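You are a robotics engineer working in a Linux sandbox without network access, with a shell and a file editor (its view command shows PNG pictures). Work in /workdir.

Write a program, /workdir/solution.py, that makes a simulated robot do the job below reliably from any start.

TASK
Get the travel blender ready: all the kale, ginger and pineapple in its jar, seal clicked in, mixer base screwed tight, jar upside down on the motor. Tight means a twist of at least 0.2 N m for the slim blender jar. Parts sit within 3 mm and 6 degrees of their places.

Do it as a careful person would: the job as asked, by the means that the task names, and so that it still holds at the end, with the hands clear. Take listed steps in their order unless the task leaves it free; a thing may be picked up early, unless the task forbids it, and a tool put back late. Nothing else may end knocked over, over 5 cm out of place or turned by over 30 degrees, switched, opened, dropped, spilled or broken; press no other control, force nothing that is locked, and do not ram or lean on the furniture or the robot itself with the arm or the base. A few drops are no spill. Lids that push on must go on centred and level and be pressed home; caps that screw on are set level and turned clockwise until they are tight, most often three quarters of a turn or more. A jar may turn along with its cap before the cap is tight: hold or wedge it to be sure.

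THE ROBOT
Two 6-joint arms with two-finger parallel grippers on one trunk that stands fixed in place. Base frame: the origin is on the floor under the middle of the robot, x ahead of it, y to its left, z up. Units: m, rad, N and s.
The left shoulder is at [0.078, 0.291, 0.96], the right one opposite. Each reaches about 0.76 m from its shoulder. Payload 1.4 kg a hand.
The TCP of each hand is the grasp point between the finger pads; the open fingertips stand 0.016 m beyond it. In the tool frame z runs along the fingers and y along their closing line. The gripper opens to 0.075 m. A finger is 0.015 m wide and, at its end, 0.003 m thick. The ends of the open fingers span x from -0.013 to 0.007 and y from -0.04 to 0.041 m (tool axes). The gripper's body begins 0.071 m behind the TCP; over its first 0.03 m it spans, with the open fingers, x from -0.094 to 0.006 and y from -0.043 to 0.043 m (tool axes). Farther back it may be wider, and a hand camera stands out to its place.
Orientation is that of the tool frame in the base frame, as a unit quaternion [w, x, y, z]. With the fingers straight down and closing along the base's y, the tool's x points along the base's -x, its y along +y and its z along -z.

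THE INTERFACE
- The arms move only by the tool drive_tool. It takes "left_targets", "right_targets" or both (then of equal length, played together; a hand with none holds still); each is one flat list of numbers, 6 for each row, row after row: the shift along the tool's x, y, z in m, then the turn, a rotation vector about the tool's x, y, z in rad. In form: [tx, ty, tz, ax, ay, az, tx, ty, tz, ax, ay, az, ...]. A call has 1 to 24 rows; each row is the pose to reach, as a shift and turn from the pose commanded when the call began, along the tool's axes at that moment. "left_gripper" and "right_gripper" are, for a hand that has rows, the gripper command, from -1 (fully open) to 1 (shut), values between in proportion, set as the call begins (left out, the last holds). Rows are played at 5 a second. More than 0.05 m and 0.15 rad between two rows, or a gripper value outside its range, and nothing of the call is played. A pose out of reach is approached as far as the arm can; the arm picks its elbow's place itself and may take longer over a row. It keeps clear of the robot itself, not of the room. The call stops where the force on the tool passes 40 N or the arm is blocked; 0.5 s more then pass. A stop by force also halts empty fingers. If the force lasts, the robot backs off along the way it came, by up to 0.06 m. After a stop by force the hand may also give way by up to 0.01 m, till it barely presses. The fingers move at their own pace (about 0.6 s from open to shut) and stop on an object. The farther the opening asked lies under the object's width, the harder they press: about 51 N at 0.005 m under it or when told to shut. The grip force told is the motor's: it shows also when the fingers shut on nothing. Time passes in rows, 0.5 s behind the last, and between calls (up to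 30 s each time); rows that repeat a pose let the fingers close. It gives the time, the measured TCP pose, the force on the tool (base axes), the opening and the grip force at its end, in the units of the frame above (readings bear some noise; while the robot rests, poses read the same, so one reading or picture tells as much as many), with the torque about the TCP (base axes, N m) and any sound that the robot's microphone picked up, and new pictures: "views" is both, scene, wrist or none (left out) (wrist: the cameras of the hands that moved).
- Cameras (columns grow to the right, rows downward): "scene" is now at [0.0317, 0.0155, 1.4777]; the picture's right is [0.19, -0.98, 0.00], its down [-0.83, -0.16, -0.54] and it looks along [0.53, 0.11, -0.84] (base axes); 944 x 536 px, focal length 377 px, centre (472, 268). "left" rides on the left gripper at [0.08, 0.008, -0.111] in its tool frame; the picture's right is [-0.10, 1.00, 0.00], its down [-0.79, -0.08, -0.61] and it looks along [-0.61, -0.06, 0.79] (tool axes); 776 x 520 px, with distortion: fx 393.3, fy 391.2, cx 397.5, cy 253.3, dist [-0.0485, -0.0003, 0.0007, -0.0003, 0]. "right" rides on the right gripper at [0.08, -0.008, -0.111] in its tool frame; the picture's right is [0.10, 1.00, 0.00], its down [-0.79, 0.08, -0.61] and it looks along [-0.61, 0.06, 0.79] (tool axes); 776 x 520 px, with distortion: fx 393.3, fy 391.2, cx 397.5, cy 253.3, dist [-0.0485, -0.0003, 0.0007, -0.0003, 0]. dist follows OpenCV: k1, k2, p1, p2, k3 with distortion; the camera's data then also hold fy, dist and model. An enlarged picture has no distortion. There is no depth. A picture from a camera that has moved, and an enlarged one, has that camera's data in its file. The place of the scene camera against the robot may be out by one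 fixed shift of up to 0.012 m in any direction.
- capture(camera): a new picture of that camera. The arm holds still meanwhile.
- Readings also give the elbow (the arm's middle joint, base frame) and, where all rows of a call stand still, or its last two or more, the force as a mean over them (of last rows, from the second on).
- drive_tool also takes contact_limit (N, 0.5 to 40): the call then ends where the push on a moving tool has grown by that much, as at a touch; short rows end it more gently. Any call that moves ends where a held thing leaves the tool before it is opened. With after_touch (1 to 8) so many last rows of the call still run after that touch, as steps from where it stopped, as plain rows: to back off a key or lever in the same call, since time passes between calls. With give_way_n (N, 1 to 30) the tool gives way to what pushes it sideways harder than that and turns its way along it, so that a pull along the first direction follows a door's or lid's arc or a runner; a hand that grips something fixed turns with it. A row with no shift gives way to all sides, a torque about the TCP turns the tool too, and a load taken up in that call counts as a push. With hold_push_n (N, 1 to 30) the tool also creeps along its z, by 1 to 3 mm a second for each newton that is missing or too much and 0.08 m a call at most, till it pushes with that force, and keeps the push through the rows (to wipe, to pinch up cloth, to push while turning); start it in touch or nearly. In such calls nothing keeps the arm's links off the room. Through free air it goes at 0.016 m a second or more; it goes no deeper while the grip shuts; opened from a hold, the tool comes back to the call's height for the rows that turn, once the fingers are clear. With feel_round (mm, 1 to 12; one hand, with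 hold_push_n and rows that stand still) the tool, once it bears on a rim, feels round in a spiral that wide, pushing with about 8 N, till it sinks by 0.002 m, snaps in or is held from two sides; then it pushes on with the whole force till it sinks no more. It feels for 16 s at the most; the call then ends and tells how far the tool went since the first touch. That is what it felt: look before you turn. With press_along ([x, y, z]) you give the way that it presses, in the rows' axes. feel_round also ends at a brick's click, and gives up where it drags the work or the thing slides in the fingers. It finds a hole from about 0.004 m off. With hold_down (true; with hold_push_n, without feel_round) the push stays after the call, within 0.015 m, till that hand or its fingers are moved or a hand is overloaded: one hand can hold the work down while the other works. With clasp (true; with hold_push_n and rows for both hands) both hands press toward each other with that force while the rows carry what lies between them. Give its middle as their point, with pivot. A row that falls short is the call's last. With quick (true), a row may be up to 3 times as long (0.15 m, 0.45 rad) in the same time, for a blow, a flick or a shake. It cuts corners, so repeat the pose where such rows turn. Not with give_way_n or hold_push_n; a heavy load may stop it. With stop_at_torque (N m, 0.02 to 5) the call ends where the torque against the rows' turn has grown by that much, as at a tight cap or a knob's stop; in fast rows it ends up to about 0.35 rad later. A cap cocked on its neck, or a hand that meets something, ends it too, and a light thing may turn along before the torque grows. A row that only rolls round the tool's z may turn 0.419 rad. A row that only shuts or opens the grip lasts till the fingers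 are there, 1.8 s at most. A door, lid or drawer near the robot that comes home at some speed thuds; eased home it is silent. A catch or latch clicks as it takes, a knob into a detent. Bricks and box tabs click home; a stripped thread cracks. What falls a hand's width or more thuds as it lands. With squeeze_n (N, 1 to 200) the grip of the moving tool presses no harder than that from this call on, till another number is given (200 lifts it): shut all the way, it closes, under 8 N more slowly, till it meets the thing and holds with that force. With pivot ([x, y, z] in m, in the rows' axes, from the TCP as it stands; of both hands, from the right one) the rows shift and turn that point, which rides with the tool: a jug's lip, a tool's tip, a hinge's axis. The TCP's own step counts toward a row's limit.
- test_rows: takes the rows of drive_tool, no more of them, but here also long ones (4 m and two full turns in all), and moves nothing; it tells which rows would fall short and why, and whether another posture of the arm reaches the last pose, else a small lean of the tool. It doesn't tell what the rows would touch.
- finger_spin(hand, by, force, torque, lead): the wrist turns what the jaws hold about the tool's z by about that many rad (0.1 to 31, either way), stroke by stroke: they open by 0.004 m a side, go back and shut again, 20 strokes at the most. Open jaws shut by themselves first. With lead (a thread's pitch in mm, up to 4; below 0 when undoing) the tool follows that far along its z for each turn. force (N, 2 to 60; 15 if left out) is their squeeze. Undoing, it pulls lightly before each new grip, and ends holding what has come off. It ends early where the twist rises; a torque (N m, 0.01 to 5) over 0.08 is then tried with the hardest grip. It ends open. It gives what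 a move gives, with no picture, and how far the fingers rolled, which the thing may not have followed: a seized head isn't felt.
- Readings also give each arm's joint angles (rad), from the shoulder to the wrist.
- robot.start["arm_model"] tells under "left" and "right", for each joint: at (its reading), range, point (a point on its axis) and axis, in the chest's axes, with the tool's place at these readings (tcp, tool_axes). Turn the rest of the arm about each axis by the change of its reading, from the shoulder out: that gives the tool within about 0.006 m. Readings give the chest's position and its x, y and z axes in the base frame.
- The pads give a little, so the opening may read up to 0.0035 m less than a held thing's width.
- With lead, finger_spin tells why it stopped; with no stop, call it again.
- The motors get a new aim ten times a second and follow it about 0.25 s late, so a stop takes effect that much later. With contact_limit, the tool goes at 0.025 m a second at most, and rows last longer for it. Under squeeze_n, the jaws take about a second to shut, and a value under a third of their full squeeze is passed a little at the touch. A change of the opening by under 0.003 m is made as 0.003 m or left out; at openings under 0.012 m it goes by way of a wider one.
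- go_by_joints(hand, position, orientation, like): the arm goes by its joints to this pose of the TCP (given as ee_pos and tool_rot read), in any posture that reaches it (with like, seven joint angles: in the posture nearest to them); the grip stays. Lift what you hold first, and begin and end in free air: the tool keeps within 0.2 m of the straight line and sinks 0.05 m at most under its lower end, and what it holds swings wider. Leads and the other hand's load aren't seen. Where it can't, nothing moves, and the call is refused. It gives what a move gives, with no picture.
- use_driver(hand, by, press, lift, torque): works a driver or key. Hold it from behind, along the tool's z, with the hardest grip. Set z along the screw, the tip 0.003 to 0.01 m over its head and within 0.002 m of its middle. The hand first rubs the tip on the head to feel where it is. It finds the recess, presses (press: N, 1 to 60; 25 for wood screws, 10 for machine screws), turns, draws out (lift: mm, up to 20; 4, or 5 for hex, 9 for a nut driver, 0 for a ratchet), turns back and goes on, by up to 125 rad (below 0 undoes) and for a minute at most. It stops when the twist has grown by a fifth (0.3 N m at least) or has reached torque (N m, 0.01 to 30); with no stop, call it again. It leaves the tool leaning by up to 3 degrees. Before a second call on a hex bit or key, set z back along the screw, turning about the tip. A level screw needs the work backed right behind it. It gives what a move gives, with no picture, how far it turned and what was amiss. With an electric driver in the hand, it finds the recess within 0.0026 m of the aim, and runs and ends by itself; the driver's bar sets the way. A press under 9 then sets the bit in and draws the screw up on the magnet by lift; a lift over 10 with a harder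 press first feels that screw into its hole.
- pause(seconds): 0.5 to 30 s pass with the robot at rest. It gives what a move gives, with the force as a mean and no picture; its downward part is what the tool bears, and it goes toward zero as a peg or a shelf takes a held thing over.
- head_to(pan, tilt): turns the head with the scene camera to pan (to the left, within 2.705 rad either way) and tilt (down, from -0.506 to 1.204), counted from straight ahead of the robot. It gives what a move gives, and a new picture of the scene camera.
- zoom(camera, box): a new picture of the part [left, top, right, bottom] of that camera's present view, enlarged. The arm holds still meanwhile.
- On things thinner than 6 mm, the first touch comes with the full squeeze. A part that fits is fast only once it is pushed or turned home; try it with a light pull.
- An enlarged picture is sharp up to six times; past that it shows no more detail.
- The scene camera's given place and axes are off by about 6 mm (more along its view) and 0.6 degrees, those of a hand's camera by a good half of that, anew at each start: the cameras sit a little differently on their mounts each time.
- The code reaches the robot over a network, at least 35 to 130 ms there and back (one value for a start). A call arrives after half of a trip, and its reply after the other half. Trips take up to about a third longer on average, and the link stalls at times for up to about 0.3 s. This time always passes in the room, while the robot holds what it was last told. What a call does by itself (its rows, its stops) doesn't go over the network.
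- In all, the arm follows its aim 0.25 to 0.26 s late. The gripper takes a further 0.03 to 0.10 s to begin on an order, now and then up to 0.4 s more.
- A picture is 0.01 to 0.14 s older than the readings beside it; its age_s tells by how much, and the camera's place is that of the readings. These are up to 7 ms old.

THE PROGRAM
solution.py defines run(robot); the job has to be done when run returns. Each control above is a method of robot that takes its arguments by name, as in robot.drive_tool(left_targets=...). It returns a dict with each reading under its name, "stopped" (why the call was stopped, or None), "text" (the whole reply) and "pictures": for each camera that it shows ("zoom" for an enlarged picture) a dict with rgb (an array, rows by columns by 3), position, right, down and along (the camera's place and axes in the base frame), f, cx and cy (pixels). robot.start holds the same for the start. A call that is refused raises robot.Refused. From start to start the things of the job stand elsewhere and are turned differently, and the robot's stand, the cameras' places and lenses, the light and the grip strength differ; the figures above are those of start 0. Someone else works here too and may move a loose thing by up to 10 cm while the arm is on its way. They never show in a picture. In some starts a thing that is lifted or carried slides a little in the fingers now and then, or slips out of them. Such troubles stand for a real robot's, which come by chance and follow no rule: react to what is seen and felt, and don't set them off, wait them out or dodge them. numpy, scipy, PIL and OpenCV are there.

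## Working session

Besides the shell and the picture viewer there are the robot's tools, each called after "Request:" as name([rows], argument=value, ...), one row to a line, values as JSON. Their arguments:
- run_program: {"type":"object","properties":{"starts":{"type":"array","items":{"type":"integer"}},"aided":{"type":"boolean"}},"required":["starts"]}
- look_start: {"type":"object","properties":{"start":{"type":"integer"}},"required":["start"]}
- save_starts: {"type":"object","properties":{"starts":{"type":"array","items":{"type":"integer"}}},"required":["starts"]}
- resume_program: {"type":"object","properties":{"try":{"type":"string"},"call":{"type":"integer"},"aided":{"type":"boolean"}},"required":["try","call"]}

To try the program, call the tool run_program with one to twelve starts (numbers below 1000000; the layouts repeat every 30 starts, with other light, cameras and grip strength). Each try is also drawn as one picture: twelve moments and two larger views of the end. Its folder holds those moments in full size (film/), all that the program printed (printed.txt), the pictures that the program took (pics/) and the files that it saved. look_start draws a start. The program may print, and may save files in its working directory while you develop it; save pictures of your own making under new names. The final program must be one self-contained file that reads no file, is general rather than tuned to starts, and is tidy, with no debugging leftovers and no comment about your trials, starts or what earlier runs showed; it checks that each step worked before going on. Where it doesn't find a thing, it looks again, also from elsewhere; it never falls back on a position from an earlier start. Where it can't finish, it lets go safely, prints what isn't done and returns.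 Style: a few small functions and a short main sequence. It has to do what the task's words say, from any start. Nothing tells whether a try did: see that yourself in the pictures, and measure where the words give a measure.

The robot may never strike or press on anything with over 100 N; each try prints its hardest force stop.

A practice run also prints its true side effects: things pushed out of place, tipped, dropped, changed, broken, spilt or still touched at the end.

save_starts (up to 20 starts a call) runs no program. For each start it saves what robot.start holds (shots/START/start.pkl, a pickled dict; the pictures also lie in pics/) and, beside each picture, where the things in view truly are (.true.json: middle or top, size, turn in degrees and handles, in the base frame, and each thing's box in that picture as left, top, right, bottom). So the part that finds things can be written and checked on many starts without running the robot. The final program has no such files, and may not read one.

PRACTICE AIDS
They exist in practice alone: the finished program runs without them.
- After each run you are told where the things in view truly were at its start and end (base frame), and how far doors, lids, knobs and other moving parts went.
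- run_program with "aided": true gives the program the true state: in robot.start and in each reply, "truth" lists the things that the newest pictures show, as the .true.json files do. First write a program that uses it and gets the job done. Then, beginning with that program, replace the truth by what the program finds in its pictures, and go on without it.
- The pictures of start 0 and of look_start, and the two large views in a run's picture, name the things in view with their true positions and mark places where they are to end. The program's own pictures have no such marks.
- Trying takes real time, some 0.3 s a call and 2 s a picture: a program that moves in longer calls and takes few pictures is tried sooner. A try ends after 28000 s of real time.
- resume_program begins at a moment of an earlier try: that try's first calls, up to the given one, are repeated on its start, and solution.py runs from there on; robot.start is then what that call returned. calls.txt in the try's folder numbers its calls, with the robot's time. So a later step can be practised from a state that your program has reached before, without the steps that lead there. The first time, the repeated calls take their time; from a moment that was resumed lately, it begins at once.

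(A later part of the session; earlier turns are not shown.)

```bash
cd /workdir/dev; cat p4_room.py p5_calibration.py p6_motion.py
```

```text
# ---------------------------------------------------------------- the table and what stands round it

MAP_LOW, MAP_HIGH, MAP_STEP = (0.1, -0.8), (1.0, 0.7), 0.0015


def box(T, low, high, corner=0.0):
    """A box with rounded upright edges, by its corners in the frame T: the way into its own frame, its half size, the rounding."""
    return inv(T @ shift(*np.add(low, high) / 2)), np.subtract(high, low) / 2, corner


def box_distance(points, into, half, corner):
    local = (into[:3, :3] @ points.reshape(-1, 3).T + into[:3, 3:]).reshape(3, *points.shape[:-1])
    x, y, z = abs(local[0]) - half[0] + corner, abs(local[1]) - half[1] + corner, abs(local[2]) - half[2]
    level = np.sqrt(x.clip(0) ** 2 + y.clip(0) ** 2) + np.maximum(x, y).clip(max=0) - corner
    return np.sqrt(level.clip(0) ** 2 + z.clip(0) ** 2) + np.maximum(level, z).clip(max=0)


def largest(mask):
    _, labels, stats, _ = cv2.connectedComponentsWithStats(mask.astype(np.uint8))
    return labels == 1 + np.r_[stats[1:, 4], 0].argmax()


def grain(light, mask, fine, coarse):
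    """The pattern of the wood between two scales."""
    mask = mask.astype(np.float32)
    fine, coarse = (blur(light * mask, s) / (blur(mask, s) + 1e-4) for s in (fine, coarse))
    return np.tanh((fine - coarse) / 0.03) * mask


def plank_direction(points, pattern):
    """The heading across the planks: seen from there the pattern lines up best."""
    headings = np.arange(-1.2, 1.2, 0.004)
    lines = [np.bincount(np.int32((points[:, :2] @ [np.cos(h), np.sin(h)] + 2) / 0.003), pattern) for h in headings]
    return headings[np.argmax([np.sum(line ** 2) for line in lines])]


def find_leaflets(feet, frame):
    """Boxes for the leaning leaflets, from points where paper starts behind wood."""
    boxes, angles = [], np.arange(-0.4, 0.4, 0.01)
    turns = frame @ spin(angles)
    while len(feet) > 40 and len(boxes) < 4:
        depth = np.rint(apply(inv(turns), feet)[..., 0] / 0.006).astype(int)
        votes = np.array([np.bincount(d.clip(0, 299), minlength=300) for d in depth])
        votes[(abs(angles) > 0.06)[:, None] & (votes < 100)] = 0
        k, at = np.unravel_index(votes.argmax(), votes.shape)
        if votes[k, at] < 40:
            break
        ends = np.percentile(apply(inv(turns[k]), feet[depth[k] == at])[:, 1], [2, 98])
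        sheet = turns[k] @ shift(at * 0.006) @ pose(rot([0, 0.45, 0]))
        boxes.append(box(sheet, (-0.003, ends[0] - 0.02, 0), (0.2, ends[1] + 0.02, 0.3)))
        feet = feet[abs(depth[k] - at) > 3]
    return boxes


class Room:
    """The table, the walls, the leaflets, the pack and the chopping board, as the head camera shows them."""

    def __init__(self, view):
        ground = grid(MAP_LOW, MAP_HIGH, MAP_STEP)
        wood = view.sample("wood", ground) > 0.9
        top = largest(grow(grow(wood, -4), 4))
        pattern = grain(view.sample("light", ground), top, 1.5, 8)
        self.frame = shift(z=TABLE) @ spin(plank_direction(ground[top][::3], pattern[top][::3]))
        (self.front, right), (back, _) = np.percentile(apply(inv(self.frame), ground[top])[:, :2], [0.02, 99.98], 0)
        self.table = box(self.frame, (self.front, right, -0.2), (back, 2, 0))
        self.boxes = [box(self.frame, (-2, right - 0.5, -1), (2, right - 0.003, 2)), box(self.frame, (back, -2, -1), (2, 2, 2))]
        inside = box_distance(ground - 0.1 * UP, *self.table) < -0.004
        grey = grow(grow(view.sample("grey", ground) > 0.5, -8), 8)
        before = view.sample("grey", ground - 0.012 * self.frame[:3, 0]) < 0.3
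        self.boxes += find_leaflets(ground[grey & ~grow(grey, -1) & before & inside], self.frame)
        pack = ground[largest(view.sample("yellow", ground + 0.036 * UP) * inside * self.is_open(ground) > 1)]
        if len(pack) > 900:
            (x, y), size, angle = cv2.minAreaRect(pack[:, :2].astype(np.float32))
            half = np.add(size, 0.03) / 2
            self.boxes.append(box(shift(x, y, TABLE) @ spin(np.radians(angle)), (*-half, 0), (*half, 0.038)))
        self.board = self.find_board(view)
        self.wood_round = cv2.distanceTransform(np.uint8(grow(grow(top, 12), -12)), cv2.DIST_L2, 3) * MAP_STEP
        self.ground = self.surface(ground).astype(np.float32)
        self.bare = inside & (abs(box_distance(ground, *self.board)) > 0.012) & self.is_open(ground)

    def is_open(self, points):
        """Whether the points of the table's plane lie on it, clear of what stands there for good."""
        clear = np.min([box_distance(points, *b) for b in self.boxes], 0) > 0.008
        return clear & (box_distance(points - 0.1 * UP, *self.table) < 0)

    def find_board(self, view):
        spots = self.spots(0.003, 0.07)
        yaw = bearing(self.frame[:3, 1])
        _, T = search(view, "board", spots[spots[:, 0] < 0.65], 5, (yaw - 0.2, yaw + 0.2))[0]
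        return box(T, (-0.115, -0.075, -0.1), (0.115, 0.075, BOARD), 0.015)

    def spots(self, step=0.004, margin=0.01):
        """Places where something may stand."""
        points = grid(MAP_LOW, MAP_HIGH, step).reshape(-1, 3)
        return points[self.is_open(points) & (box_distance(points - 0.1 * UP, *self.table) < -margin)]

    def flat_round(self, points):
        """How far bare, level wood reaches round the points."""
        cells = np.clip(np.int32((points[..., :2] - MAP_LOW) / MAP_STEP), 0, np.subtract(self.wood_round.shape, 1))
        points = points * [1, 1, 0] + (TABLE - 0.045) * UP
        edges = abs(box_distance(points, *self.board)), -box_distance(points - 0.055 * UP, *self.table) - 0.02
        return np.min([*edges, self.wood_round[cells[..., 0], cells[..., 1]]], 0)

    def surface(self, points):
        """The points moved down or up onto the table or the board."""
        points = points * [1, 1, 0] + TABLE * UP
        return points + (box_distance(points, *self.board) < 0)[..., None] * BOARD * UP
# ---------------------------------------------------------------- calibration by the grain of the table

SLACK = np.repeat([0.003, 0.0007], 3)
HEAD_SPREAD = np.repeat([0.008, 0.006], 3)
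ARM_SPREAD = np.r_[0.008, 0.01, 0.01, 0.05, 0.05, 0.05, np.repeat([0.004, 0.0025, 0.004], 3), 0.01, 0.003, 0.003]
TIP_CORNERS = np.array([[0.005, -0.0396, 0.016], [0.005, 0.0396, 0.016]])


def patterns(views, poses, ground, bare, scales):
    """The grain on the ground as each view shows it, and where both see bare wood."""
    for view, T in zip(views, poses):
        bare = bare & (view.sample("wood", ground, T) > 0.99)
    return *(grain(view.sample("light", ground, T), bare, *scales) for view, T in zip(views, poses)), bare


def align_roughly(view, head, guesses, ground, bare):
    """The guess of the camera's pose that suits the head camera's map best, shifted along the table to fit."""
    ground, bare, margin = ground[::2, ::2], bare[::2, ::2], 14
    mapped = np.pad(patterns([head], [head.T], ground, bare, (1, 4))[0], margin)
    found = []
    for T in guesses:
        seen, mask = patterns([view], [T], ground, bare, (1, 4))
        scores = cv2.matchTemplate(mapped, seen, cv2.TM_CCORR) / np.sqrt(mask.sum() + 1)
        steps = np.subtract(np.unravel_index(scores.argmax(), scores.shape), margin)
        found.append((scores.max(), shift(*steps * 2 * MAP_STEP) @ T))
    return max(found, key=lambda f: f[0])[1]


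def align(view, head, T, ground, bare):
    """The poses of both cameras at which their pictures of the grain agree, the weights of that finding, and its quality."""
    poses, stiffness = np.array([T, head.T]), np.diag(np.repeat([100, 300, 400, 600], 3))
    for scales in [(3, 9)] * 3 + [(2, 6)] * 3 + [(1.1, 4)] * 6:
        a, b, mask = patterns([view, head], poses, ground, bare, scales)
        a, b = (p / np.sqrt(blur(p * p, 9) + 1e-3) for p in (a, b))
        likeness = blur(a * b, 9)
        used = grow(mask, -1) & (likeness > 0)
        gx, gy = (g[used] for g in np.gradient((a + b) / 2, MAP_STEP))
        columns = []
        for sign, pose_ in zip((1, -1), poses):
            ray = ground[used] - pose_[:3, 3]
            slope = sign * vector(gx, gy, -(gx * ray[:, 0] + gy * ray[:, 1]) / ray[:, 2])
            columns += [np.cross(ray, slope), slope]
        weight = (likeness / np.sqrt(1 + (a - b) ** 2))[used, None] / 4
        J, miss = np.hstack(columns) * weight, (a - b)[used] * weight[:, 0]
        poses = nudge(poses, 1.5 * np.linalg.solve(J.T @ J + stiffness ** 2, J.T @ miss).reshape(2, 6))
    weights = np.linalg.qr(np.r_[np.c_[J[:, :6], J], np.eye(18)[:6] / SLACK[:, None], np.zeros((12, 18))], mode="r")[6:, 6:]
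    return poses, weights, np.sum(likeness[mask]) / (mask.sum() + 1500)


def find_fingertips(views, mount):
    """The rays to the open fingers' outermost corners, which are dark in all the pictures."""
    light, lens = np.percentile([view.map("light") for view in views], 70, 0), views[0]
    tips = []
    for u, v in np.int32(lens.project(TIP_CORNERS, mount)):
        patch = cv2.resize(np.exp(light[v - 25:v + 25, u - 25:u + 25]), None, fx=4, fy=4)
        rows, columns = np.nonzero(largest(patch < np.percentile(patch, [3, 70]).mean()))
        end = rows < rows.min() + 12
        tips.append(np.array([columns[end].mean(), rows[end].mean() - 7]) / 4 + (u - 25.375, v - 25.375))
    return cv2.undistortPoints((np.array(tips)[:, None] - lens.centre) / lens.f, np.eye(3), lens.dist)[:, 0]


class Calibration:
    """The errors of the head camera's place and, for each arm, of its joints, its camera's mount and its stand."""

    def __init__(self, head, mounts):
        self.nominal_head, self.mounts, self.matches = head, mounts, {hand: [] for hand in SIDE}
        self.fingertips = {}
        self.spread = np.r_[HEAD_SPREAD, ARM_SPREAD, ARM_SPREAD]
        self.x = self.prior = 0 * self.spread
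        self.covariance = np.diag(self.spread ** 2)

    def errors(self, hand, x=None):
        joint, mount, stand = np.reshape((self.x if x is None else x)[6:], (2, 3, 6))[int(hand == "right")]
        return joint, twist(mount), twist(stand, np.array([0.06, 0.3 * SIDE[hand], 0.96]))

    def head(self, x=None):
        return nudge(self.nominal_head, (self.x if x is None else x)[:6])

    def links(self, hand, q, x=None):
        joint, _, stand = self.errors(hand, x)
        return [stand @ link for link in chain(hand, q + joint)]

    def camera(self, hand, q, x=None):
        return self.links(hand, q, x)[-1] @ self.mounts[hand] @ self.errors(hand, x)[1]

    def joints(self, hand, T):
        """The joint readings at which the tool is truly at T, and the least margin to a joint's limit."""
        joint, _, stand = self.errors(hand)
        q, stretch = joints(hand, inv(stand) @ T)
        q = q - joint
        return q, np.minimum(np.minimum(q - LOW, HIGH - q).min(-1), stretch)

    def misfit(self, x):
        misses = [(x - self.prior) / self.spread]
        for hand in SIDE:
            if self.matches[hand]:
                q, poses, weights = map(np.array, zip(*self.matches[hand]))
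                miss = np.einsum("nij,nj->ni", weights, np.c_[offset(self.camera(hand, q, x), poses[:, 0]), offset(self.head(x), poses[:, 1])])
                misses.append((miss / (1 + np.sum(miss ** 2, 1, keepdims=True) / 25) ** 0.25).ravel())
        for hand, rays in self.fingertips.items():
            tips = apply(inv(self.mounts[hand] @ self.errors(hand, x)[1]), TIP_CORNERS)
            misses.append((tips[:, :2] / tips[:, 2:] - rays).ravel() / 0.0018)
        return np.concatenate(misses)

    def add(self, hand, q, view, head, room):
        """Matches a picture of a hand camera to the head camera's map and, if it fits, learns from it."""
        near = room.bare & (view.sample("wood", room.ground) > 0) & (norm(room.ground - view.T[:3, 3]) < 0.5)
        if near.sum() < 2000:
            return
        window = tuple(slice(i.min(), i.max()) for i in np.nonzero(grow(near, 12)))
        ground, bare = room.ground[window], room.bare[window]
        draws = RANDOM.multivariate_normal(self.x, self.covariance, (40, 20, 8, 2)[min(len(self.matches[hand]), 3)])
        T = align_roughly(view, head, [view.T] + [self.camera(hand, q, x) for x in draws], ground, bare)
        poses, weights, quality = align(view, head, T, ground, bare)
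        if quality > 0.3:
            self.matches[hand].append((q, poses, weights))
            self.adjust()
            return self.matches[hand][-1]

    def adjust(self):
        for _ in range(3):
            miss = self.misfit(self.x)
            J = np.transpose([self.misfit(self.x + step) - miss for step in 1e-6 * np.eye(len(self.x))]) / 1e-6
            self.covariance = inv(J.T @ J)
            self.x = self.x - self.covariance @ J.T @ miss

    def fix_head(self):
        """From now on the head camera's pose stays, so that places once measured stay true."""
        self.prior[:6], self.spread[:6] = self.x[:6], 1e-6

    def matched_camera(self, hand, q, poses, weights):
        """The camera's pose with what one match tells beyond the model."""
        T = self.camera(hand, q)
        miss = weights @ np.r_[offset(T, poses[0]), offset(self.head(), poses[1])]
        return nudge(T, -SLACK ** 2 * (weights[:, :6].T @ miss))
# ---------------------------------------------------------------- moving without touching anything

# Spheres (x, y, z, radius) round a finger, from its pad outward, and round the hand and the links of the arm.
FINGER = np.array([[0.004, 0.002, 0.0105, 0.0025], [-0.004, 0.002, 0.0105, 0.0025], [-0.002, 0.003, 0.002, 0.007], [-0.001, 0.005, -0.013, 0.007],
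                   [-0.013, 0.004, -0.013, 0.007], [-0.004, 0.008, -0.028, 0.01], [-0.022, 0.007, -0.028, 0.01], [-0.006, 0.014, -0.045, 0.013],
                   [-0.034, 0.012, -0.045, 0.013], [-0.006, 0.012, -0.063, 0.013], [-0.006, 0.032, -0.063, 0.013], [-0.035, 0.03, -0.063, 0.015],
                   [-0.056, 0.012, -0.061, 0.014], [-0.056, 0.03, -0.063, 0.014], [-0.078, 0.008, -0.065, 0.013], [-0.078, 0.028, -0.065, 0.013]])
PALM = np.array([[x, y, -0.082, 0.018] for x in (-0.01, -0.044, -0.078) for y in (-0.03, 0, 0.03)]
                + [[-0.078, 0, -0.1, 0.024], [-0.044, 0, -0.11, 0.037], [-0.044, 0, -0.14, 0.037], [0.01, 0, -0.121, 0.013],
                   [0.035, 0, -0.121, 0.013], [0.06, 0, -0.121, 0.013], [0.086, 0, -0.119, 0.021]])
LINKS = (np.array([[0, 0, z, 0.05] for z in (0.1, 0.18, 0.264)]),
         np.array([[0, 0, z, 0.048] for z in (0.06, 0.12, 0.18, 0.252)]),
         np.array([[0, 0, 0.035, 0.042], [0, 0, 0.074, 0.045], [-0.04, 0, 0.074, 0.045], [-0.075, 0, 0.074, 0.043]]))
PLATFORM = box(np.eye(4), (-0.3, -0.43, 0.76), (0.162, 0.43, 0.875))
FOOD = {"kale": 3, "pineapple": 3, "ginger": 1}
REST_PARTS = ("plate", "rail")
SIZES = {"kale": (0.016, BITE), "ginger": (0.015, BITE), "pineapple": (0.016, BITE), "ring": (RING_R, RING_H),
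         "plate": (0.052, PLATE), "rail": (RAIL_WIDTH / 2, REST),
         "base": (BASE_R, BASE_H), "jar": (JAR_R, JAR_H), "motor": (0.044, MOTOR_H), "blender": (JAR_R, BLENDER_H)}


class Thing:
    """Something to handle, with the pose of the middle of its foot: in the base frame or, while it is held, in the tool's."""

    def __init__(self, kind, T):
        self.kind, self.T, (self.radius, self.height) = kind, T, SIZES[kind]

    @property
    def at(self):
        return self.T[:3, 3]

    @property
    def middle(self):
        return apply(self.T, self.height / 2 * UP)

    @property
    def upright(self):
        return self.T[2, 2] > 0.9

    @property
    def lies(self):
        return abs(self.T[2, 2]) < 0.9

    def box(self):
        half = (RAIL_LENGTH / 2 if self.kind == "rail" else self.radius, self.radius)
        return box(self.T, (*np.negative(half), 0), (*half, self.height), self.radius)

    def spheres(self):
        r = min(self.height / 2, 0.012)
        points = lathe(*[(max(self.radius - r, 0), z) for z in np.linspace(r, self.height - r, int(self.height / 0.03) + 1)])[::8]
        return np.c_[apply(self.T, points), np.full(len(points), r)]


def steps_along(hand, path, pace):
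    """Postures along a path of postures, so close together that each can be a row."""
    steps = []
    for a, b in zip(path, path[1:]):
        moves = chain(hand, np.linspace(a, b, 9))[-1]
        size = 8 * (norm(offset(moves[1:], moves[:-1]).reshape(-1, 2, 3)) / [0.13, 0.04]).max()
        steps += list(np.linspace(a, b, int(max(size, abs(b - a).max() / 0.18) / pace) + 2)[1:])
    return steps


class Rig:
    """The robot, with its calibration and what it knows of the things round it."""

    def __init__(self, robot):
        self.robot, self.state = robot, dict(robot.start)
        mounts = {hand: inv(chain(hand, self.q(hand))[-1]) @ camera_pose(robot.start["pictures"][hand]) for hand in SIDE}
        self.calibration = Calibration(None, mounts)
        self.room, self.head, self.lens, self.wood, self.heard = None, None, None, {}, ""
        self.things, self.doubted, self.upset, self.held = [], [], set(), dict.fromkeys(SIDE)
        self.expected = {"motor": 1, "jar": 1, "base": 1, "ring": 1, **FOOD}

    def do(self, control, **arguments):
        try:
            reply = getattr(self.robot, control)(**arguments)
        except self.robot.Refused as refusal:
            raise Failed(f"{control} was refused: {refusal}") from refusal
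        self.state.update(reply)
        self.heard += str(reply.get("heard", ""))
        return reply

    def all(self, *kinds):
        return [thing for thing in self.things if thing.kind in kinds]

    def the(self, *kinds):
        return self.all(*kinds)[0]

    def q(self, hand):
        return np.delete(self.state[hand + "_joint angles"], 2)

    def tool(self, hand):
        return self.calibration.links(hand, self.q(hand))[-1]

    def carried(self, hand):
        """The held thing as it lies in the base frame."""
        return Thing(self.held[hand].kind, self.tool(hand) @ self.held[hand].T)

    def opening(self, hand):
        return self.state[hand + "_opening"]

    def holds(self, hand):
        return self.held[hand] is not None and self.opening(hand) > GRIPS[self.held[hand].kind].width / 2

    def spheres(self, hand, q, opening=None, ignore=()):
        """The centres and radii of the spheres round an arm and its load at the postures q."""
        finger = FINGER + [0, (self.opening(hand) if opening is None else opening) / 2, 0, 0]
        load = [self.held[hand].spheres()] if self.held[hand] not in (None, *ignore) else []
        parts = [*LINKS, np.concatenate([PALM, finger, finger * [1, -1, 1, 1], *load])]
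        centres = [apply(T, part[:, :3]) for T, part in zip(self.calibration.links(hand, q), parts)]
        return np.concatenate(centres, -2), np.concatenate(parts)[:, 3]

    def gaps(self, hand, q, opening=None, ignore=(), other=None):
        """How far each sphere keeps from everything, with the other arm where it is or at `other`; and the radii."""
        points, radii = self.spheres(hand, q, opening, ignore)
        boxes = [self.room.table, self.room.board, PLATFORM, *self.room.boxes] + [t.box() for t in self.things if t not in ignore]
        others, sizes = self.spheres(OTHER[hand], self.q(OTHER[hand]) if other is None else other, None, ignore)
        squares = norm(points)[..., None] ** 2 + norm(others)[..., None, :] ** 2 - 2 * points @ np.swapaxes(others, -1, -2)
        return np.min([box_distance(points, *b) for b in boxes] + [(np.sqrt(abs(squares)) - sizes).min(-1)], 0) - radii, radii

    def clearance(self, hand, q):
        return self.gaps(hand, q)[0].min(-1)

    def ease(self, hand, poses):
        """How far the joints keep from their limits at all the poses in each column: 1 at best, below 0 out of reach."""
        return np.minimum(self.calibration.joints(hand, np.array(poses))[1].min(0) / 0.2, 1)

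    def comfort(self, hand, poses, opening=None, ignore=(), other=PARK, limit=1.0):
        """Like `ease`, but also counts the room round the arm. Only some hundred of the likeliest columns are rated."""
        score = np.minimum(self.ease(hand, poses), limit)
        tried = np.argsort(-score - RANDOM.uniform(0, 0.5 * np.clip(score.max(), 0, 1), len(score)))[:250]
        rated, other = np.full(len(score), -99.0), np.broadcast_to(other, (len(score), 6))[tried]
        for stage in poses:
            gaps, radii = self.gaps(hand, self.calibration.joints(hand, stage[tried])[0], opening, ignore, other)
            score[tried] = np.minimum(score[tried], (gaps / np.minimum(0.7 * radii, 0.02)).min(-1))
        rated[tried] = score[tried]
        return rated

    def route(self, hand, goal):
        """A short, free path of postures to the goal."""
        start = self.q(hand)
        needed = np.minimum(self.clearance(hand, np.array([start, goal])), 0.018) - 0.003

        def is_free(a, b):
            q = np.linspace(a, b, int(abs(b - a).max() / 0.025) + 2)
            rising = [least + 0.04 * norm(q - end) for least, end in zip(needed, (start, goal))]
            return all(self.clearance(hand, q) > np.minimum(0.015, np.minimum(*rising)))

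        if is_free(start, goal):
            return [goal]
        swerve = RANDOM.normal(size=(400, 6)) * RANDOM.uniform(0.05, 0.6, (400, 1)) * [1, 1, 1, 0.2, 0.2, 0.2]
        swerve[:, 3] -= swerve[:, 1] + swerve[:, 2]
        stops = np.clip(start + RANDOM.uniform(-0.2, 1.2, (400, 1)).clip(0, 1) * (goal - start) + swerve, LOW, HIGH)
        stops = stops[self.clearance(hand, stops) > 0.02]
        firsts, lasts = [], []
        for stop in sorted(stops, key=lambda q: norm(q - start) + norm(q - goal))[:120]:
            first, last = is_free(start, stop), is_free(stop, goal)
            firsts, lasts = firsts + [stop] * first, lasts + [stop] * last
            pairs = [(stop, b) for b in lasts[-6:] if first] + [(a, stop) for a in firsts[-6:] if last]
            for a, b in sorted(pairs, key=lambda pair: norm(pair[0] - pair[1])):
                if is_free(a, b):
                    return [a, goal] if a is b else [a, b, goal]
        raise Failed(f"there is no free way for the {hand} arm")

    def rows(self, hand, poses, opening=None, **options):
        """One call of drive_tool, with the poses given in the tool's own frame."""
        options[hand + "_targets"] = np.c_[poses[:, :3, 3], rotvec(poses[:, :3, :3])].ravel().tolist()
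        if opening is not None:
            options[hand + "_gripper"] = float(np.clip(1 - 2 * opening / FULL_OPENING, -1, 1))
        reply = self.do("drive_tool", **options)
        if "left the tool" in str(reply["stopped"]):
            if self.held[hand]:
                self.held[hand] = None
                raise Failed(f"the {hand} hand lost its hold")
            reply["stopped"] = None
        return reply

    def follow(self, hand, path, pace=1.0, **options):
        """Drives through the postures; fails where the arm is stopped."""
        while len(path):
            steps = steps_along(hand, [self.q(hand), *path], pace)
            reply = self.rows(hand, inv(chain(hand, self.q(hand))[-1]) @ chain(hand, np.array(steps[:24]))[-1], **options)
            if reply["stopped"]:
                raise Failed(f"the {hand} arm was stopped: {reply['stopped']}")
            path, pace = steps[24:], 1.1

    def travel(self, hand, goal, opening=None):
        """Moves on a free path to a posture or a pose of the tool."""
        if opening is not None and abs(opening - self.opening(hand)) > 0.003:
            self.grip(hand, opening)
        self.follow(hand, self.route(hand, goal if goal.ndim == 1 else self.calibration.joints(hand, goal)[0]))

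    def line(self, hand, A, B):
        """The postures on the straight way from A to B."""
        q, margin = self.calibration.joints(hand, between(A, B, int((norm(offset(B, A).reshape(2, 3)) / [0.1, 0.02]).max()) + 1))
        if margin.min() < -0.03:
            raise Failed(f"the {hand} arm cannot reach")
        return q

    def move(self, hand, T, pace=1.0, within=None, **options):
        """Moves the tool straight to T and, if asked, corrects until it is within so many metres of it (in all, or along x, y and z)."""
        self.follow(hand, self.line(hand, self.tool(hand), T), pace, **options)
        for share in (1, 0.7, 0.6, 0.5, 0.5) if within else ():
            miss = offset(T, self.tool(hand))
            if norm(miss / np.r_[[10 * np.max(within)] * 3, np.broadcast_to(within, 3)]) > 1:
                self.follow(hand, self.line(hand, self.tool(hand), nudge(self.tool(hand), share * miss)))

    def press(self, hand, force):
        """Lowers the tool till it bears down with that force and sinks no more."""
        for _ in range(5):
            before = self.tool(hand)
            self.rows(hand, np.tile(np.eye(4), (12, 1, 1)), hold_push_n=force, press_along=(-before[2, :3]).tolist())
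            if before[2, 3] - self.tool(hand)[2, 3] < 0.005:
                break

    def grip(self, hand, opening, force=200):
        self.rows(hand, np.eye(4)[None], opening, squeeze_n=force)
        return self.opening(hand)
```

```bash
cd /workdir/dev; cat p7_looking.py p8_handling.py
```

```text
# ---------------------------------------------------------------- looking

# The scores at which a thing counts as found anywhere, and as seen again at its place.
SURE = {"kale": 0.68, "ginger": 0.55, "pineapple": 0.68, "ring": 0.45, "base": 0.35, "jar": 0.23, "blender": 0.3, "motor": 0.5}
LIKELY = {"kale": 0.54, "ginger": 0.44, "pineapple": 0.54, "ring": 0.36, "base": 0.17, "jar": 0.16, "blender": 0.17, "motor": 0.2}
OUTLOOKS = np.array([[0.04, 0.1, 1.72, 1.32, 0.96, 0.04], [0.39, 0.09, 1.53, 1.22, 1.44, -0.93], [0.51, -0.42, 2.21, 0.79, 1.71, -0.6],
                     [0.83, -0.07, 2.25, 0.39, 2.07, -1.36], [1.1, 0.75, 1.19, 1.28, 2.3, -1.55], [0.88, 0.39, 1.19, 1.3, 1.74, 1.52],
                     [0.27, 0.44, 1.49, 1.06, 1.15, 1.03], [0.27, -0.24, 2.38, 0.39, 0.98, 1.68]])


def overview(rig):
    """A sharp picture of the whole table from the head."""
    wide = rig.lens = rig.do("capture", camera="scene")["pictures"]["scene"]
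    size = 0.9 * wide["f"] * np.divide(wide["rgb"].shape[1::-1], wide["rgb"].shape[1])
    corners = [np.array([wide["cx"] - 0.75 * wide["f"], wide["cy"]]) + (size - 4) * (i, j) for i in (0, 1) for j in (-1, 0)]
    tiles = [rig.do("zoom", camera="scene", box=np.int32([*c, *(c + size)]).tolist())["pictures"]["zoom"] for c in corners]
    return View(stitch([wide] + tiles), rig.calibration.head())


def close_up(rig, thing):
    """An enlarged picture of a thing from the head."""
    x, y, z = apply(inv(rig.head.T), thing.middle)
    lens = rig.lens
    size = np.array(lens["rgb"].shape[1::-1])
    half = size / size[1] * lens["f"] * 0.14 / z
    middle = np.clip(lens["f"] * np.array([x, y]) / z + (lens["cx"], lens["cy"]), half, size - half)
    picture = rig.do("zoom", camera="scene", box=np.int32([*(middle - half), *(middle + half)]).tolist())["pictures"]["zoom"]
    return View(picture, rig.head.T, rig.head.wood)


def look(rig, hand):
    """A picture of the hand's camera, placed by the table's grain where enough of that shows."""
    picture, q = rig.do("capture", camera=hand)["pictures"][hand], rig.q(hand)
    view = View(picture, rig.calibration.camera(hand, q), rig.wood[hand])
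    match = rig.calibration.add(hand, q, view, rig.head, rig.room)
    if match:
        view.T, rig.wood[hand] = rig.calibration.matched_camera(hand, *match), view.wood
    return view


def calibrate(rig):
    """Parks the arms, maps the table with the head camera and has both hands look at it from many sides."""
    for hand in SIDE:
        rig.follow(hand, [PARK], opening=FULL_OPENING)
    rig.calibration.nominal_head = camera_pose(rig.do("head_to", pan=0.0, tilt=1.0)["pictures"]["scene"])
    rig.head = overview(rig)
    rig.room, rig.wood = Room(rig.head), dict.fromkeys(SIDE, rig.head.wood)
    for hand in SIDE:
        views = []
        for q in OUTLOOKS[rig.clearance(hand, OUTLOOKS) > 0.03]:
            rig.travel(hand, q)
            views.append(look(rig, hand))
        if len(rig.calibration.matches[hand]) < 4:
            raise Failed(f"the {hand} camera could not be matched to the table")
        rig.calibration.fingertips[hand] = find_fingertips(views, rig.calibration.mounts[hand])
        rig.travel(hand, PARK)
    rig.calibration.adjust()
    rig.calibration.fix_head()
    rig.head.T = rig.calibration.head()
    rig.room = Room(rig.head)


def park(rig, *hands):
    for hand in sorted(hands or SIDE, key=lambda hand: -rig.tool(hand)[2, 3]):
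        if abs(rig.q(hand) - PARK).max() > 0.1:
            rig.travel(hand, PARK)


def in_sight(rig, eyes, spots):
    """Whether no tall thing stands between each spot and the eye."""
    rays = spots + 0.012 * UP + np.linspace(0, 0.24, 17)[:, None, None] * unit(eyes - spots)
    return np.all([rays[0, :, 2] > 0] + [box_distance(rays, *t.box()).min(0) > 0.008 for t in rig.things if t.height > 0.03], 0)


def visible(rig, view, thing):
    """How much of a thing shows in a picture that was just taken."""
    points, eye = thing.spheres()[:, :3], view.T[:3, 3]
    rays = np.linspace(points, eye + 0.04 * unit(points - eye), 80)
    gaps = [box_distance(rays, *t.box()) for t in rig.things if t is not thing and t.height > 0.02]
    for centres, radii in (rig.spheres(hand, rig.q(hand)) for hand in SIDE):
        gaps.append((norm(rays[:, :, None] - centres) - radii).min(-1))
    framed = abs(view.project(points) / view.rgb.shape[1::-1] - 0.5).max(1) < 0.46
    return np.mean(framed & (np.min(gaps, (0, 1)) > 0))


def in_view(rig, view, thing):
    return visible(rig, view, thing) > 0.85


def viewpoints(rig):
    """Yields a picture from the head, then pictures from the hands: first those that show the most of what was hidden."""
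    park(rig)
    rig.head = overview(rig)
    yield rig.head
    spots = rig.room.spots(0.012)
    spots = spots[~in_sight(rig, rig.head.T[:3, 3], spots)]
    shown = {}
    for hand in SIDE:
        for q in OUTLOOKS[rig.clearance(hand, OUTLOOKS) > 0.03]:
            T = rig.calibration.camera(hand, q)
            x, y, z = apply(inv(T), spots).T
            shown[hand, tuple(q)] = (abs(x) < 0.85 * z) & (abs(y + 0.33 * z) < 0.25 * z) & in_sight(rig, T[:3, 3], spots)
    while shown:
        hand, q = max(shown, key=lambda key: shown[key].sum())
        seen = shown.pop((hand, q))
        shown = {key: mask & ~seen for key, mask in shown.items()}
        rig.travel(hand, np.array(q))
        view = look(rig, hand)
        rig.travel(hand, PARK)
        yield view


def measure(rig, views, thing):
    """Whether the views show a resting thing near its supposed place, and its pose by them."""
    shape, share = SHAPES[thing.kind], 1
    if thing.kind == "jar":
        shape, share = JAR_FROM_CLOSE_BY, np.clip(np.mean([visible(rig, view, thing) for view in views]), 0.4, 1)
    score, T = fit(views, shape, thing.T, [0, 0, 0.15 * (thing.kind in FOOD or thing.lies), 0.003, 0.003, 0.002 * (thing.kind == "ring")])
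    return score > share * LIKELY[thing.kind], shift(z=thing.at[2] - T[2, 3]) @ T


def shows_ring(view, base):
    """Whether the ring's colour shows in the mouth of the base."""
    mouth = lathe(*[(r, BASE_H) for r in np.linspace(0.004, BASE_R, 8)])
    return view.sample("orange", apply(base.T, mouth)[None]).mean() > 0.05


def is_vacant(rig, thing):
    """Whether no known thing stands in the thing's place. The pale ginger is easily mistaken for the shadow beside something."""
    return all(norm((other.middle - thing.middle)[:2]) - other.radius - thing.radius > (0.008 if thing.kind == "ginger" and other.height > 0.03 else -0.012)
               for other in rig.things + rig.doubted if other.kind not in REST_PARTS or thing.kind == "ginger")


def postures(rig, kind):
    """The ways in which a thing may rest, as ranges of turns and a pose. What was lost or is missed may have fallen over."""
    radius, height = SIZES[kind]
    yield (0, np.pi / 2) if kind in FOOD else None, np.eye(4)
    if kind in rig.upset & {"blender"}:
        yield None, upside_down(height)
    if kind in rig.upset & {"blender", "jar", "base"}:
        for yaw in np.arange(16) * np.pi / 8:
            yield (yaw, yaw + np.pi / 8), pose(rot([0, np.pi / 2, 0]), [-height / 2, 0, radius])


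def candidates(rig, view, kind, count, spots):
    """Things of a kind that the view seems to show at the spots, the likeliest first."""
    found = []
    for way in postures(rig, kind):
        for score, T in search(view, kind, spots, count, *way):
            thing = Thing(kind, T)
            doubt = 1.15 if thing.lies or kind in FOOD and view is not rig.head else 1
            found.append((score / doubt / (1.5 if kind == "jar" and not in_view(rig, view, thing) else 1), thing))
    return [thing for score, thing in sorted(found, key=lambda f: -f[0]) if score > SURE[kind]]


def place_rest(rig, view, ring):
    """Notes the plate and the rails under a ring that has not been touched yet, unless it lies on the table."""
    foot = rig.room.surface(ring.at)
    if "ring" not in rig.upset:
        rig.things = [thing for thing in rig.things if thing.kind not in REST_PARTS or norm(thing.at - foot) > 0.04]
        if ring.at[2] - foot[2] > REST / 2:
            T = max(shift(*foot) @ spin(np.arange(0, np.pi, 0.035)), key=lambda T: contrast(view, SHAPES["rest"], T, T[None])[0])
            rig.things += [Thing("plate", T)] + [Thing("rail", T @ shift(y=y)) for y in RAILS]


def sight(rig, view, kind, count, spots):
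    """Adds what the view shows of a kind at the spots to the known things, till there are so many."""
    if kind in FOOD:
        spots = spots[in_sight(rig, view.T[:3, 3], spots)]
    for thing in candidates(rig, view, kind, count + 2 * (kind in FOOD), spots + REST * UP * (kind == "ring")):
        if len(rig.all(kind)) < count and is_vacant(rig, thing):
            if view is rig.head or not in_view(rig, rig.head, thing) or kind == "ring" or measure(rig, [rig.head], thing)[0]:
                if kind == "base" and "snap" in rig.heard and not shows_ring(view, thing):
                    thing.T = thing.T @ upside_down(BASE_H)
                rig.things.append(thing)
                if kind == "ring":
                    place_rest(rig, view, thing)


def survey(rig):
    """Finds anew all that should be on the table."""
    rig.things = rig.all(*REST_PARTS)
    for view in viewpoints(rig):
        for kind, count in rig.expected.items():
            if len(rig.all(kind)) < count:
                sight(rig, view, kind, count, rig.room.surface(rig.room.spots()))
        missing = [kind for kind, count in rig.expected.items() if len(rig.all(kind)) < count]
        if not missing:
            return
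    rig.doubted = []
    rig.upset.update(missing)
    raise Failed(f"the {missing[0]} was not found")


def check_neighbours(rig, views, thing):
    for other in rig.all("jar", "blender", "base", "motor", *FOOD):
        if other is not thing and norm(other.at - thing.at) < 0.2:
            scores = [contrast(view, SHAPES[other.kind], other.T, other.T[None], 0.003)[0] for view in views if in_view(rig, view, other)]
            if scores and max(scores) < 0.35 * SURE[other.kind]:
                raise Failed(f"the {other.kind} has been moved")


def confirm(rig, hand, thing):
    """Measures a resting thing again from close by and gives the correction; fails if it or a neighbour has been moved."""
    views, before = [look(rig, hand), close_up(rig, thing)], thing.middle
    check_neighbours(rig, views, thing)
    seen, T = measure(rig, views[:1 + (thing.height > 0.1)], thing)
    if not seen:
        rig.doubted += [thing] * (thing.kind in FOOD)
        raise Failed(f"the {thing.kind} is not where it was seen")
    thing.T = T
    return shift(*(thing.middle - before))


def check_hold(rig, hand, *helpers):
    """Looks how a held thing lies in the fingers, in which it may have slid or swung; gives how far it has."""
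    views = [look(rig, eye) for eye in (hand, *helpers)] + [close_up(rig, rig.carried(hand))]
    thing, tool = rig.carried(hand), rig.tool(hand)
    shape, play = SHAPES[thing.kind], 0.1 if thing.kind == "ring" else 0.02
    poses = [thing.T] + [fit(views, shape, thing.T, [play, 0.08 * k, play, 0.003 * k, 0.002, 0.003 * k], tool)[1] for k in (1, 3, 7)]
    scores = np.array([max(contrast(view, shape[:1], T, T[None], 0.001)[0] for view in views) for T in poses])
    print("hold", thing.kind, scores.round(2))
    T = poses[np.argmax(scores.clip(0.3) - [0, 0.04, 0.1, 0.15])]
    rig.held[hand].T = inv(tool) @ T
    return norm(apply(T - thing.T, [0 * UP, thing.height * UP])).max()
# ---------------------------------------------------------------- taking, setting down and handing over

BACK, LIFT = shift(z=-0.06), shift(z=0.04)
ANY_TURN, WORK_AREA = (-np.pi, np.pi), ((0.2, 0.55), (-0.35, 0.35))
Grip = namedtuple("Grip", "slants heights rolls depth opening squeeze width")
GRIPS = {"ring": Grip((0.1, 1.2), (RING_H / 2, RING_H / 2), (-2, 2), 0.0127, 0.015, 12, 0.004),
         "base": Grip((0, 1.0), (0.02, 0.022), (0, 0), 0.006, FULL_OPENING, 30, 0.059),
         "jar": Grip((0.7, 1.6), (0.06, 0.12), (0, 0), 0.006, FULL_OPENING, 40, 0.059),
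         "blender": Grip((0.7, 1.6), (0.075, 0.12), (0, 0), 0.006, FULL_OPENING, 45, 0.059),
         **dict.fromkeys(FOOD, Grip((0, 1.0), (0.0115, 0.015), (-1.8, 1.8), 0.009, 0.044, 4.5, 0.022))}


def choose(rate, *ranges):
    """Tries values within the ranges at random, then round the best ones. Gives what `rate` tells of the best: its score comes first."""
    low, high = np.transpose(ranges)
    tries = RANDOM.uniform(low, high, (2000 * len(ranges), len(ranges)))
    for spread in (0.07, 0.03, 0.012, 0.005, 0):
        results = rate(*tries.T)
        order = np.argsort(-results[0])
        if results[0].max() > 0.9 or results[0].max() < -60 * spread:
            break
        tries = np.r_[tries[order[:8]], tries[order[:8].repeat(24)] + spread * (high - low) * RANDOM.normal(size=(192, len(ranges)))].clip(low, high)
    return [result[order[0]] for result in results]


def either_hand(rate, *ranges):
    """Like `choose`, for the hand that does it best, which is given right after the score."""
    (score, *results), hand = max(((choose(partial(rate, hand), *ranges), hand) for hand in SIDE), key=lambda found: found[0][0])
    return score, hand, *results


def insist(choice, what):
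    if choice[0] <= 0:
        raise Failed(f"there is no room to {what}")
    return choice[1:]


def ways_to_hold(thing):
    grip = GRIPS[thing.kind]
    return (ANY_TURN, grip.slants, grip.heights, grip.rolls) if thing.upright or thing.kind == "ring" else (ANY_TURN, (0, np.pi), grip.heights, (0, 2))


def on_wall(T, side):
    """Moves the fingertips from the ring's middle to its wall. Side by side they stay above the rails; one over the other they go deeper."""
    across = T[:, :3, 1]
    rising = unit(UP - across * across[:, 2:])
    rise = 0.0066 * abs(np.sum(rising * T[:, :3, 0], 1)) - 0.0006 - 0.013 * abs(across[:, 2]).clip(max=0.6)
    return pose(p=rise[:, None] * rising - side[:, None] * unit(across * [1, 1, 0]) * (RING_R + RING_HOLE) / 2) @ T


def hold(kind, heading, slant, height, roll):
    """Poses of the tool round a thing, in its own frame, and how well each is liked (below 0: the palm would touch it)."""
    turn = roll if kind in FOOD else roll - np.clip(roll, -0.4, 0.4) if kind == "ring" else np.pi * (roll > 1)
    T = pose(aim(heading, slant, turn), vector(0, 0, height)) @ shift(z=-GRIPS[kind].depth)
    liking = 1 - 0.15 * (slant - GRIPS[kind].slants[0]) * (kind != "jar") - 0.6 * abs(T[:, 2, 1])
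    if kind == "pineapple":
        liking -= 0.5 * np.sin(2 * bearing(T[:, :3, 1])) ** 2
    if kind == "ring":
        T = on_wall(T, np.sign(roll))
    room = box_distance(apply(T, PALM[:, :3]), *Thing(kind, np.eye(4)).box()) - PALM[:, 3]
    return T, liking.clip(0.1) * np.sign(room.min(-1) - 0.004)


def reach(rig, hand, thing, liking, *places):
    """How well the hand can come to the grasps and lift the thing there, and can see a small thing before it takes it."""
    stages = [stage for G in places for stage in (G, G @ BACK, LIFT @ G)]
    if thing.height < 0.03:
        liking = liking * np.where(in_sight(rig, (stages[1] @ rig.calibration.mounts[hand])[:, :3, 3], thing.at), 1, 0.2)
    return rig.comfort(hand, stages, GRIPS[thing.kind].opening, [thing], limit=np.sign(liking)) * abs(liking)


def best_grasp(rig, hand, thing):
    def rate(*way):
        H, liking = hold(thing.kind, *way)
        return reach(rig, hand, thing, liking, thing.T @ H), thing.T @ H

    return choose(rate, *ways_to_hold(thing))


def close_on(rig, hand, thing, G):
    """Goes the last of the way to the grasp G and shuts the fingers on the thing; gives its pose in the tool's frame."""
    grip, flat, planned = GRIPS[thing.kind], thing.kind == "ring", inv(G) @ thing.T
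    width = grip.width * (1 + 0.7 * flat * abs(planned[1, 2]))
    rig.move(hand, G @ shift(z=-0.006), 0.6, within=0.002)
    for _ in range(3):
        rig.move(hand, G, 0.4, within=(0.003, 0.003, 0.0008) if flat else 0.001)
        grasped = inv(rig.tool(hand)) @ thing.T
        a = (rig.tool(hand)[:3, 3] - G[:3, 3]) * 1000
        fits = abs(rig.grip(hand, 0, grip.squeeze) - width) < min(0.007, width / 3)
        print("closed", thing.kind, a.round(1), ((rig.tool(hand)[:3, 3] - G[:3, 3]) * 1000).round(1), rig.opening(hand), "tilt %.2f" % planned[1, 2])
        shallow = flat and G[2, :3] * [1, 0, 1] @ (inv(G) @ rig.tool(hand))[:3, 3] > 0.0013 + 0.002 * abs(planned[1, 2])
        if fits and not shallow:
            grasped[1, 3] = planned[1, 3]
            return grasped
        rig.grip(hand, grip.opening)
        if not shallow:
            break
    rig.move(hand, LIFT @ G @ shift(z=-0.015) if flat else G @ BACK, 0.6)
    raise Failed(f"the fingers did not close on the {thing.kind}")


def grasp(rig, hand, thing, G):
    """Goes to a standing thing, looks at it once more and takes hold of it."""
    park(rig, OTHER[hand])
    rig.travel(hand, G @ BACK, GRIPS[thing.kind].opening)
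    G = confirm(rig, hand, thing) @ G
    rig.upset.add(thing.kind)
    rig.held[hand], thing.T = thing, close_on(rig, hand, thing, G)
    rig.things.remove(thing)


def take(rig, hand, thing, G):
    grasp(rig, hand, thing, G)
    rig.move(hand, LIFT @ rig.tool(hand), 0.6)


def let_go(rig, hand, way=BACK):
    """Opens the fingers and draws them back."""
    thing, rig.held[hand] = rig.held[hand], None
    rig.grip(hand, GRIPS[thing.kind].opening)
    rig.move(hand, rig.tool(hand) @ way, 0.6)


def leave(rig, hand):
    """Lets go of a thing that stands on the table."""
    rig.things.append(rig.carried(hand))
    if rig.carried(hand).upright:
        rig.upset.discard(rig.held[hand].kind)
    let_go(rig, hand)


def set_down(rig, hand, G):
    rig.travel(hand, LIFT @ G)
    rig.press(hand, 4)
    print("set down", (rig.tool(hand)[:3, 3] - G[:3, 3]) * 1000)
    leave(rig, hand)


def footing(rig, thing, x, y):
    """The places on the table or the board, and how well the thing can stand at each: level, with room round it, in reach of both hands."""
    spots = rig.room.surface(vector(x, y, 0))
    room = np.min([box_distance(spots, *b) for b in rig.room.boxes + [t.box() for t in rig.things if t is not thing]], 0)
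    far = norm(vector(x - 0.06, abs(y) + 0.3, 0))
    return spots, np.min([(rig.room.flat_round(spots) - 0.033) / 0.008, (room - 0.04) / 0.05, 0.75 + room, (0.66 - far) / 0.03], 0)


def relocate(rig, thing, spot):
    """Moves a thing to another place on the table."""
    def rate(hand, turn, *way):
        H, liking = hold(thing.kind, *way)
        here, there = thing.T @ H, shift(*spot) @ spin(turn) @ H
        return reach(rig, hand, thing, liking, here, there), here, there

    hand, here, there = insist(either_hand(rate, ANY_TURN, *ways_to_hold(thing)), f"move the {thing.kind}")
    take(rig, hand, thing, here)
    set_down(rig, hand, there)


def put_down(rig, hand):
    """Stands a held thing on a free place, upright if that can be done."""
    def rate(way_up, x, y, turn):
        spots, limit = footing(rig, thing, x, y)
        G = shift(*(spots + 0.004 * UP).T) @ spin(turn) @ way_up @ inv(thing.T)
        return rig.comfort(hand, [G, G @ BACK, LIFT @ G], GRIPS[thing.kind].opening, [thing], limit=limit), G

    thing, foot = rig.held[hand], rig.carried(hand).at
    if rig.carried(hand).upright and abs(foot - rig.room.surface(foot))[2] < 0.006:
        return leave(rig, hand)
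    if thing.kind in ("base", "blender"):
        check_hold(rig, hand)
    choice = choose(partial(rate, np.eye(4)), *WORK_AREA, ANY_TURN)
    if choice[0] <= 0 and thing.kind != "jar":
        choice = choose(partial(rate, upside_down(thing.height)), *WORK_AREA, ANY_TURN)
    set_down(rig, hand, *insist(choice, f"put the {thing.kind} down"))


def draw_back(rig, hand):
    """Takes an empty hand out of whatever it is near, and parks it."""
    if rig.state[hand + "_finger_force"] > 2:
        rig.grip(hand, rig.opening(hand) + 0.016)
    back = rig.tool(hand) @ shift(z=-0.04)
    if rig.clearance(hand, rig.q(hand)) < 0.01 and rig.ease(hand, [back]) > 0:
        rig.move(hand, back, 0.6)
    park(rig, hand)


def free_hands(rig):
    """Parks the empty hands and puts down what is still held."""
    rig.do("pause", seconds=1)
    for hand in SIDE:
        if not rig.holds(hand):
            rig.held[hand] = None
            draw_back(rig, hand)
    for hand in SIDE:
        if rig.held[hand]:
            put_down(rig, hand)


def offer(rig, giver, new_hold):
    """Holds a thing out, low over the table, for the other hand. Gives that hand's hold, turned about the thing's axis to suit."""
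    taker, thing = OTHER[giver], rig.held[giver]

    def rate(x, y, z, heading, slant, roll, turn):
        takes = pose(aim(-SIDE[taker] * heading, slant, roll), vector(x, y, z))
        gives = takes @ inv(thing.T @ spin(turn) @ new_hold)
        comfort = rig.comfort(giver, [gives, gives @ BACK], FULL_OPENING, limit=rig.ease(taker, [takes, takes @ BACK]))
        comfort = rig.comfort(taker, [takes, takes @ BACK], FULL_OPENING, [thing], rig.calibration.joints(giver, gives)[0], comfort)
        parallel = abs(np.sum(takes[:, :3, 1] * gives[:, :3, 1], 1))
        return comfort * (1.84 - z - 0.3 * (parallel if thing.kind == "base" else 1 - parallel)), gives, spin(turn) @ new_hold

    choice = choose(rate, (0.3, 0.48), (-0.12, 0.12), (0.84, 1.05), (0.3, 2.0), (0.2, 1.8), (-1.7, 1.7), ANY_TURN)
    gives, turned_hold = insist(choice, f"hand the {thing.kind} over")
    rig.travel(giver, gives)
    return turned_hold


def hand_over(rig, giver, new_hold):
    """The other hand takes the held thing, with a hold given in the thing's frame."""
    taker = OTHER[giver]
    for _ in range(3):
        new_hold = offer(rig, giver, new_hold)
        if check_hold(rig, giver) < 0.012:
            break
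    rig.travel(taker, rig.carried(giver).T @ new_hold @ BACK, FULL_OPENING)
    check_hold(rig, giver, taker)
    offered = rig.carried(giver)
    rig.move(taker, offered.T @ new_hold @ BACK, 0.6)
    rig.held[taker] = Thing(offered.kind, close_on(rig, taker, offered, offered.T @ new_hold))
    let_go(rig, giver)
    park(rig, giver)


def fetch(rig, hand, thing, new_hold):
    """Gets a thing into the hand with that hold: directly if it can, else by way of the other hand."""
    def rate(turn):
        G = thing.T @ spin(turn) @ new_hold
        return reach(rig, hand, thing, np.ones(len(G)), G), G

    score, G = choose(rate, ANY_TURN)
    if score > 0.3:
        return take(rig, hand, thing, G)
    if best_grasp(rig, OTHER[hand], thing)[0] < 0.3:
        take(rig, hand, thing, *insist(best_grasp(rig, hand, thing), f"take the {thing.kind}"))
        put_down(rig, hand)
        thing = rig.the(thing.kind)
    take(rig, OTHER[hand], thing, *insist(best_grasp(rig, OTHER[hand], thing), f"take the {thing.kind}"))
    hand_over(rig, OTHER[hand], new_hold)
```

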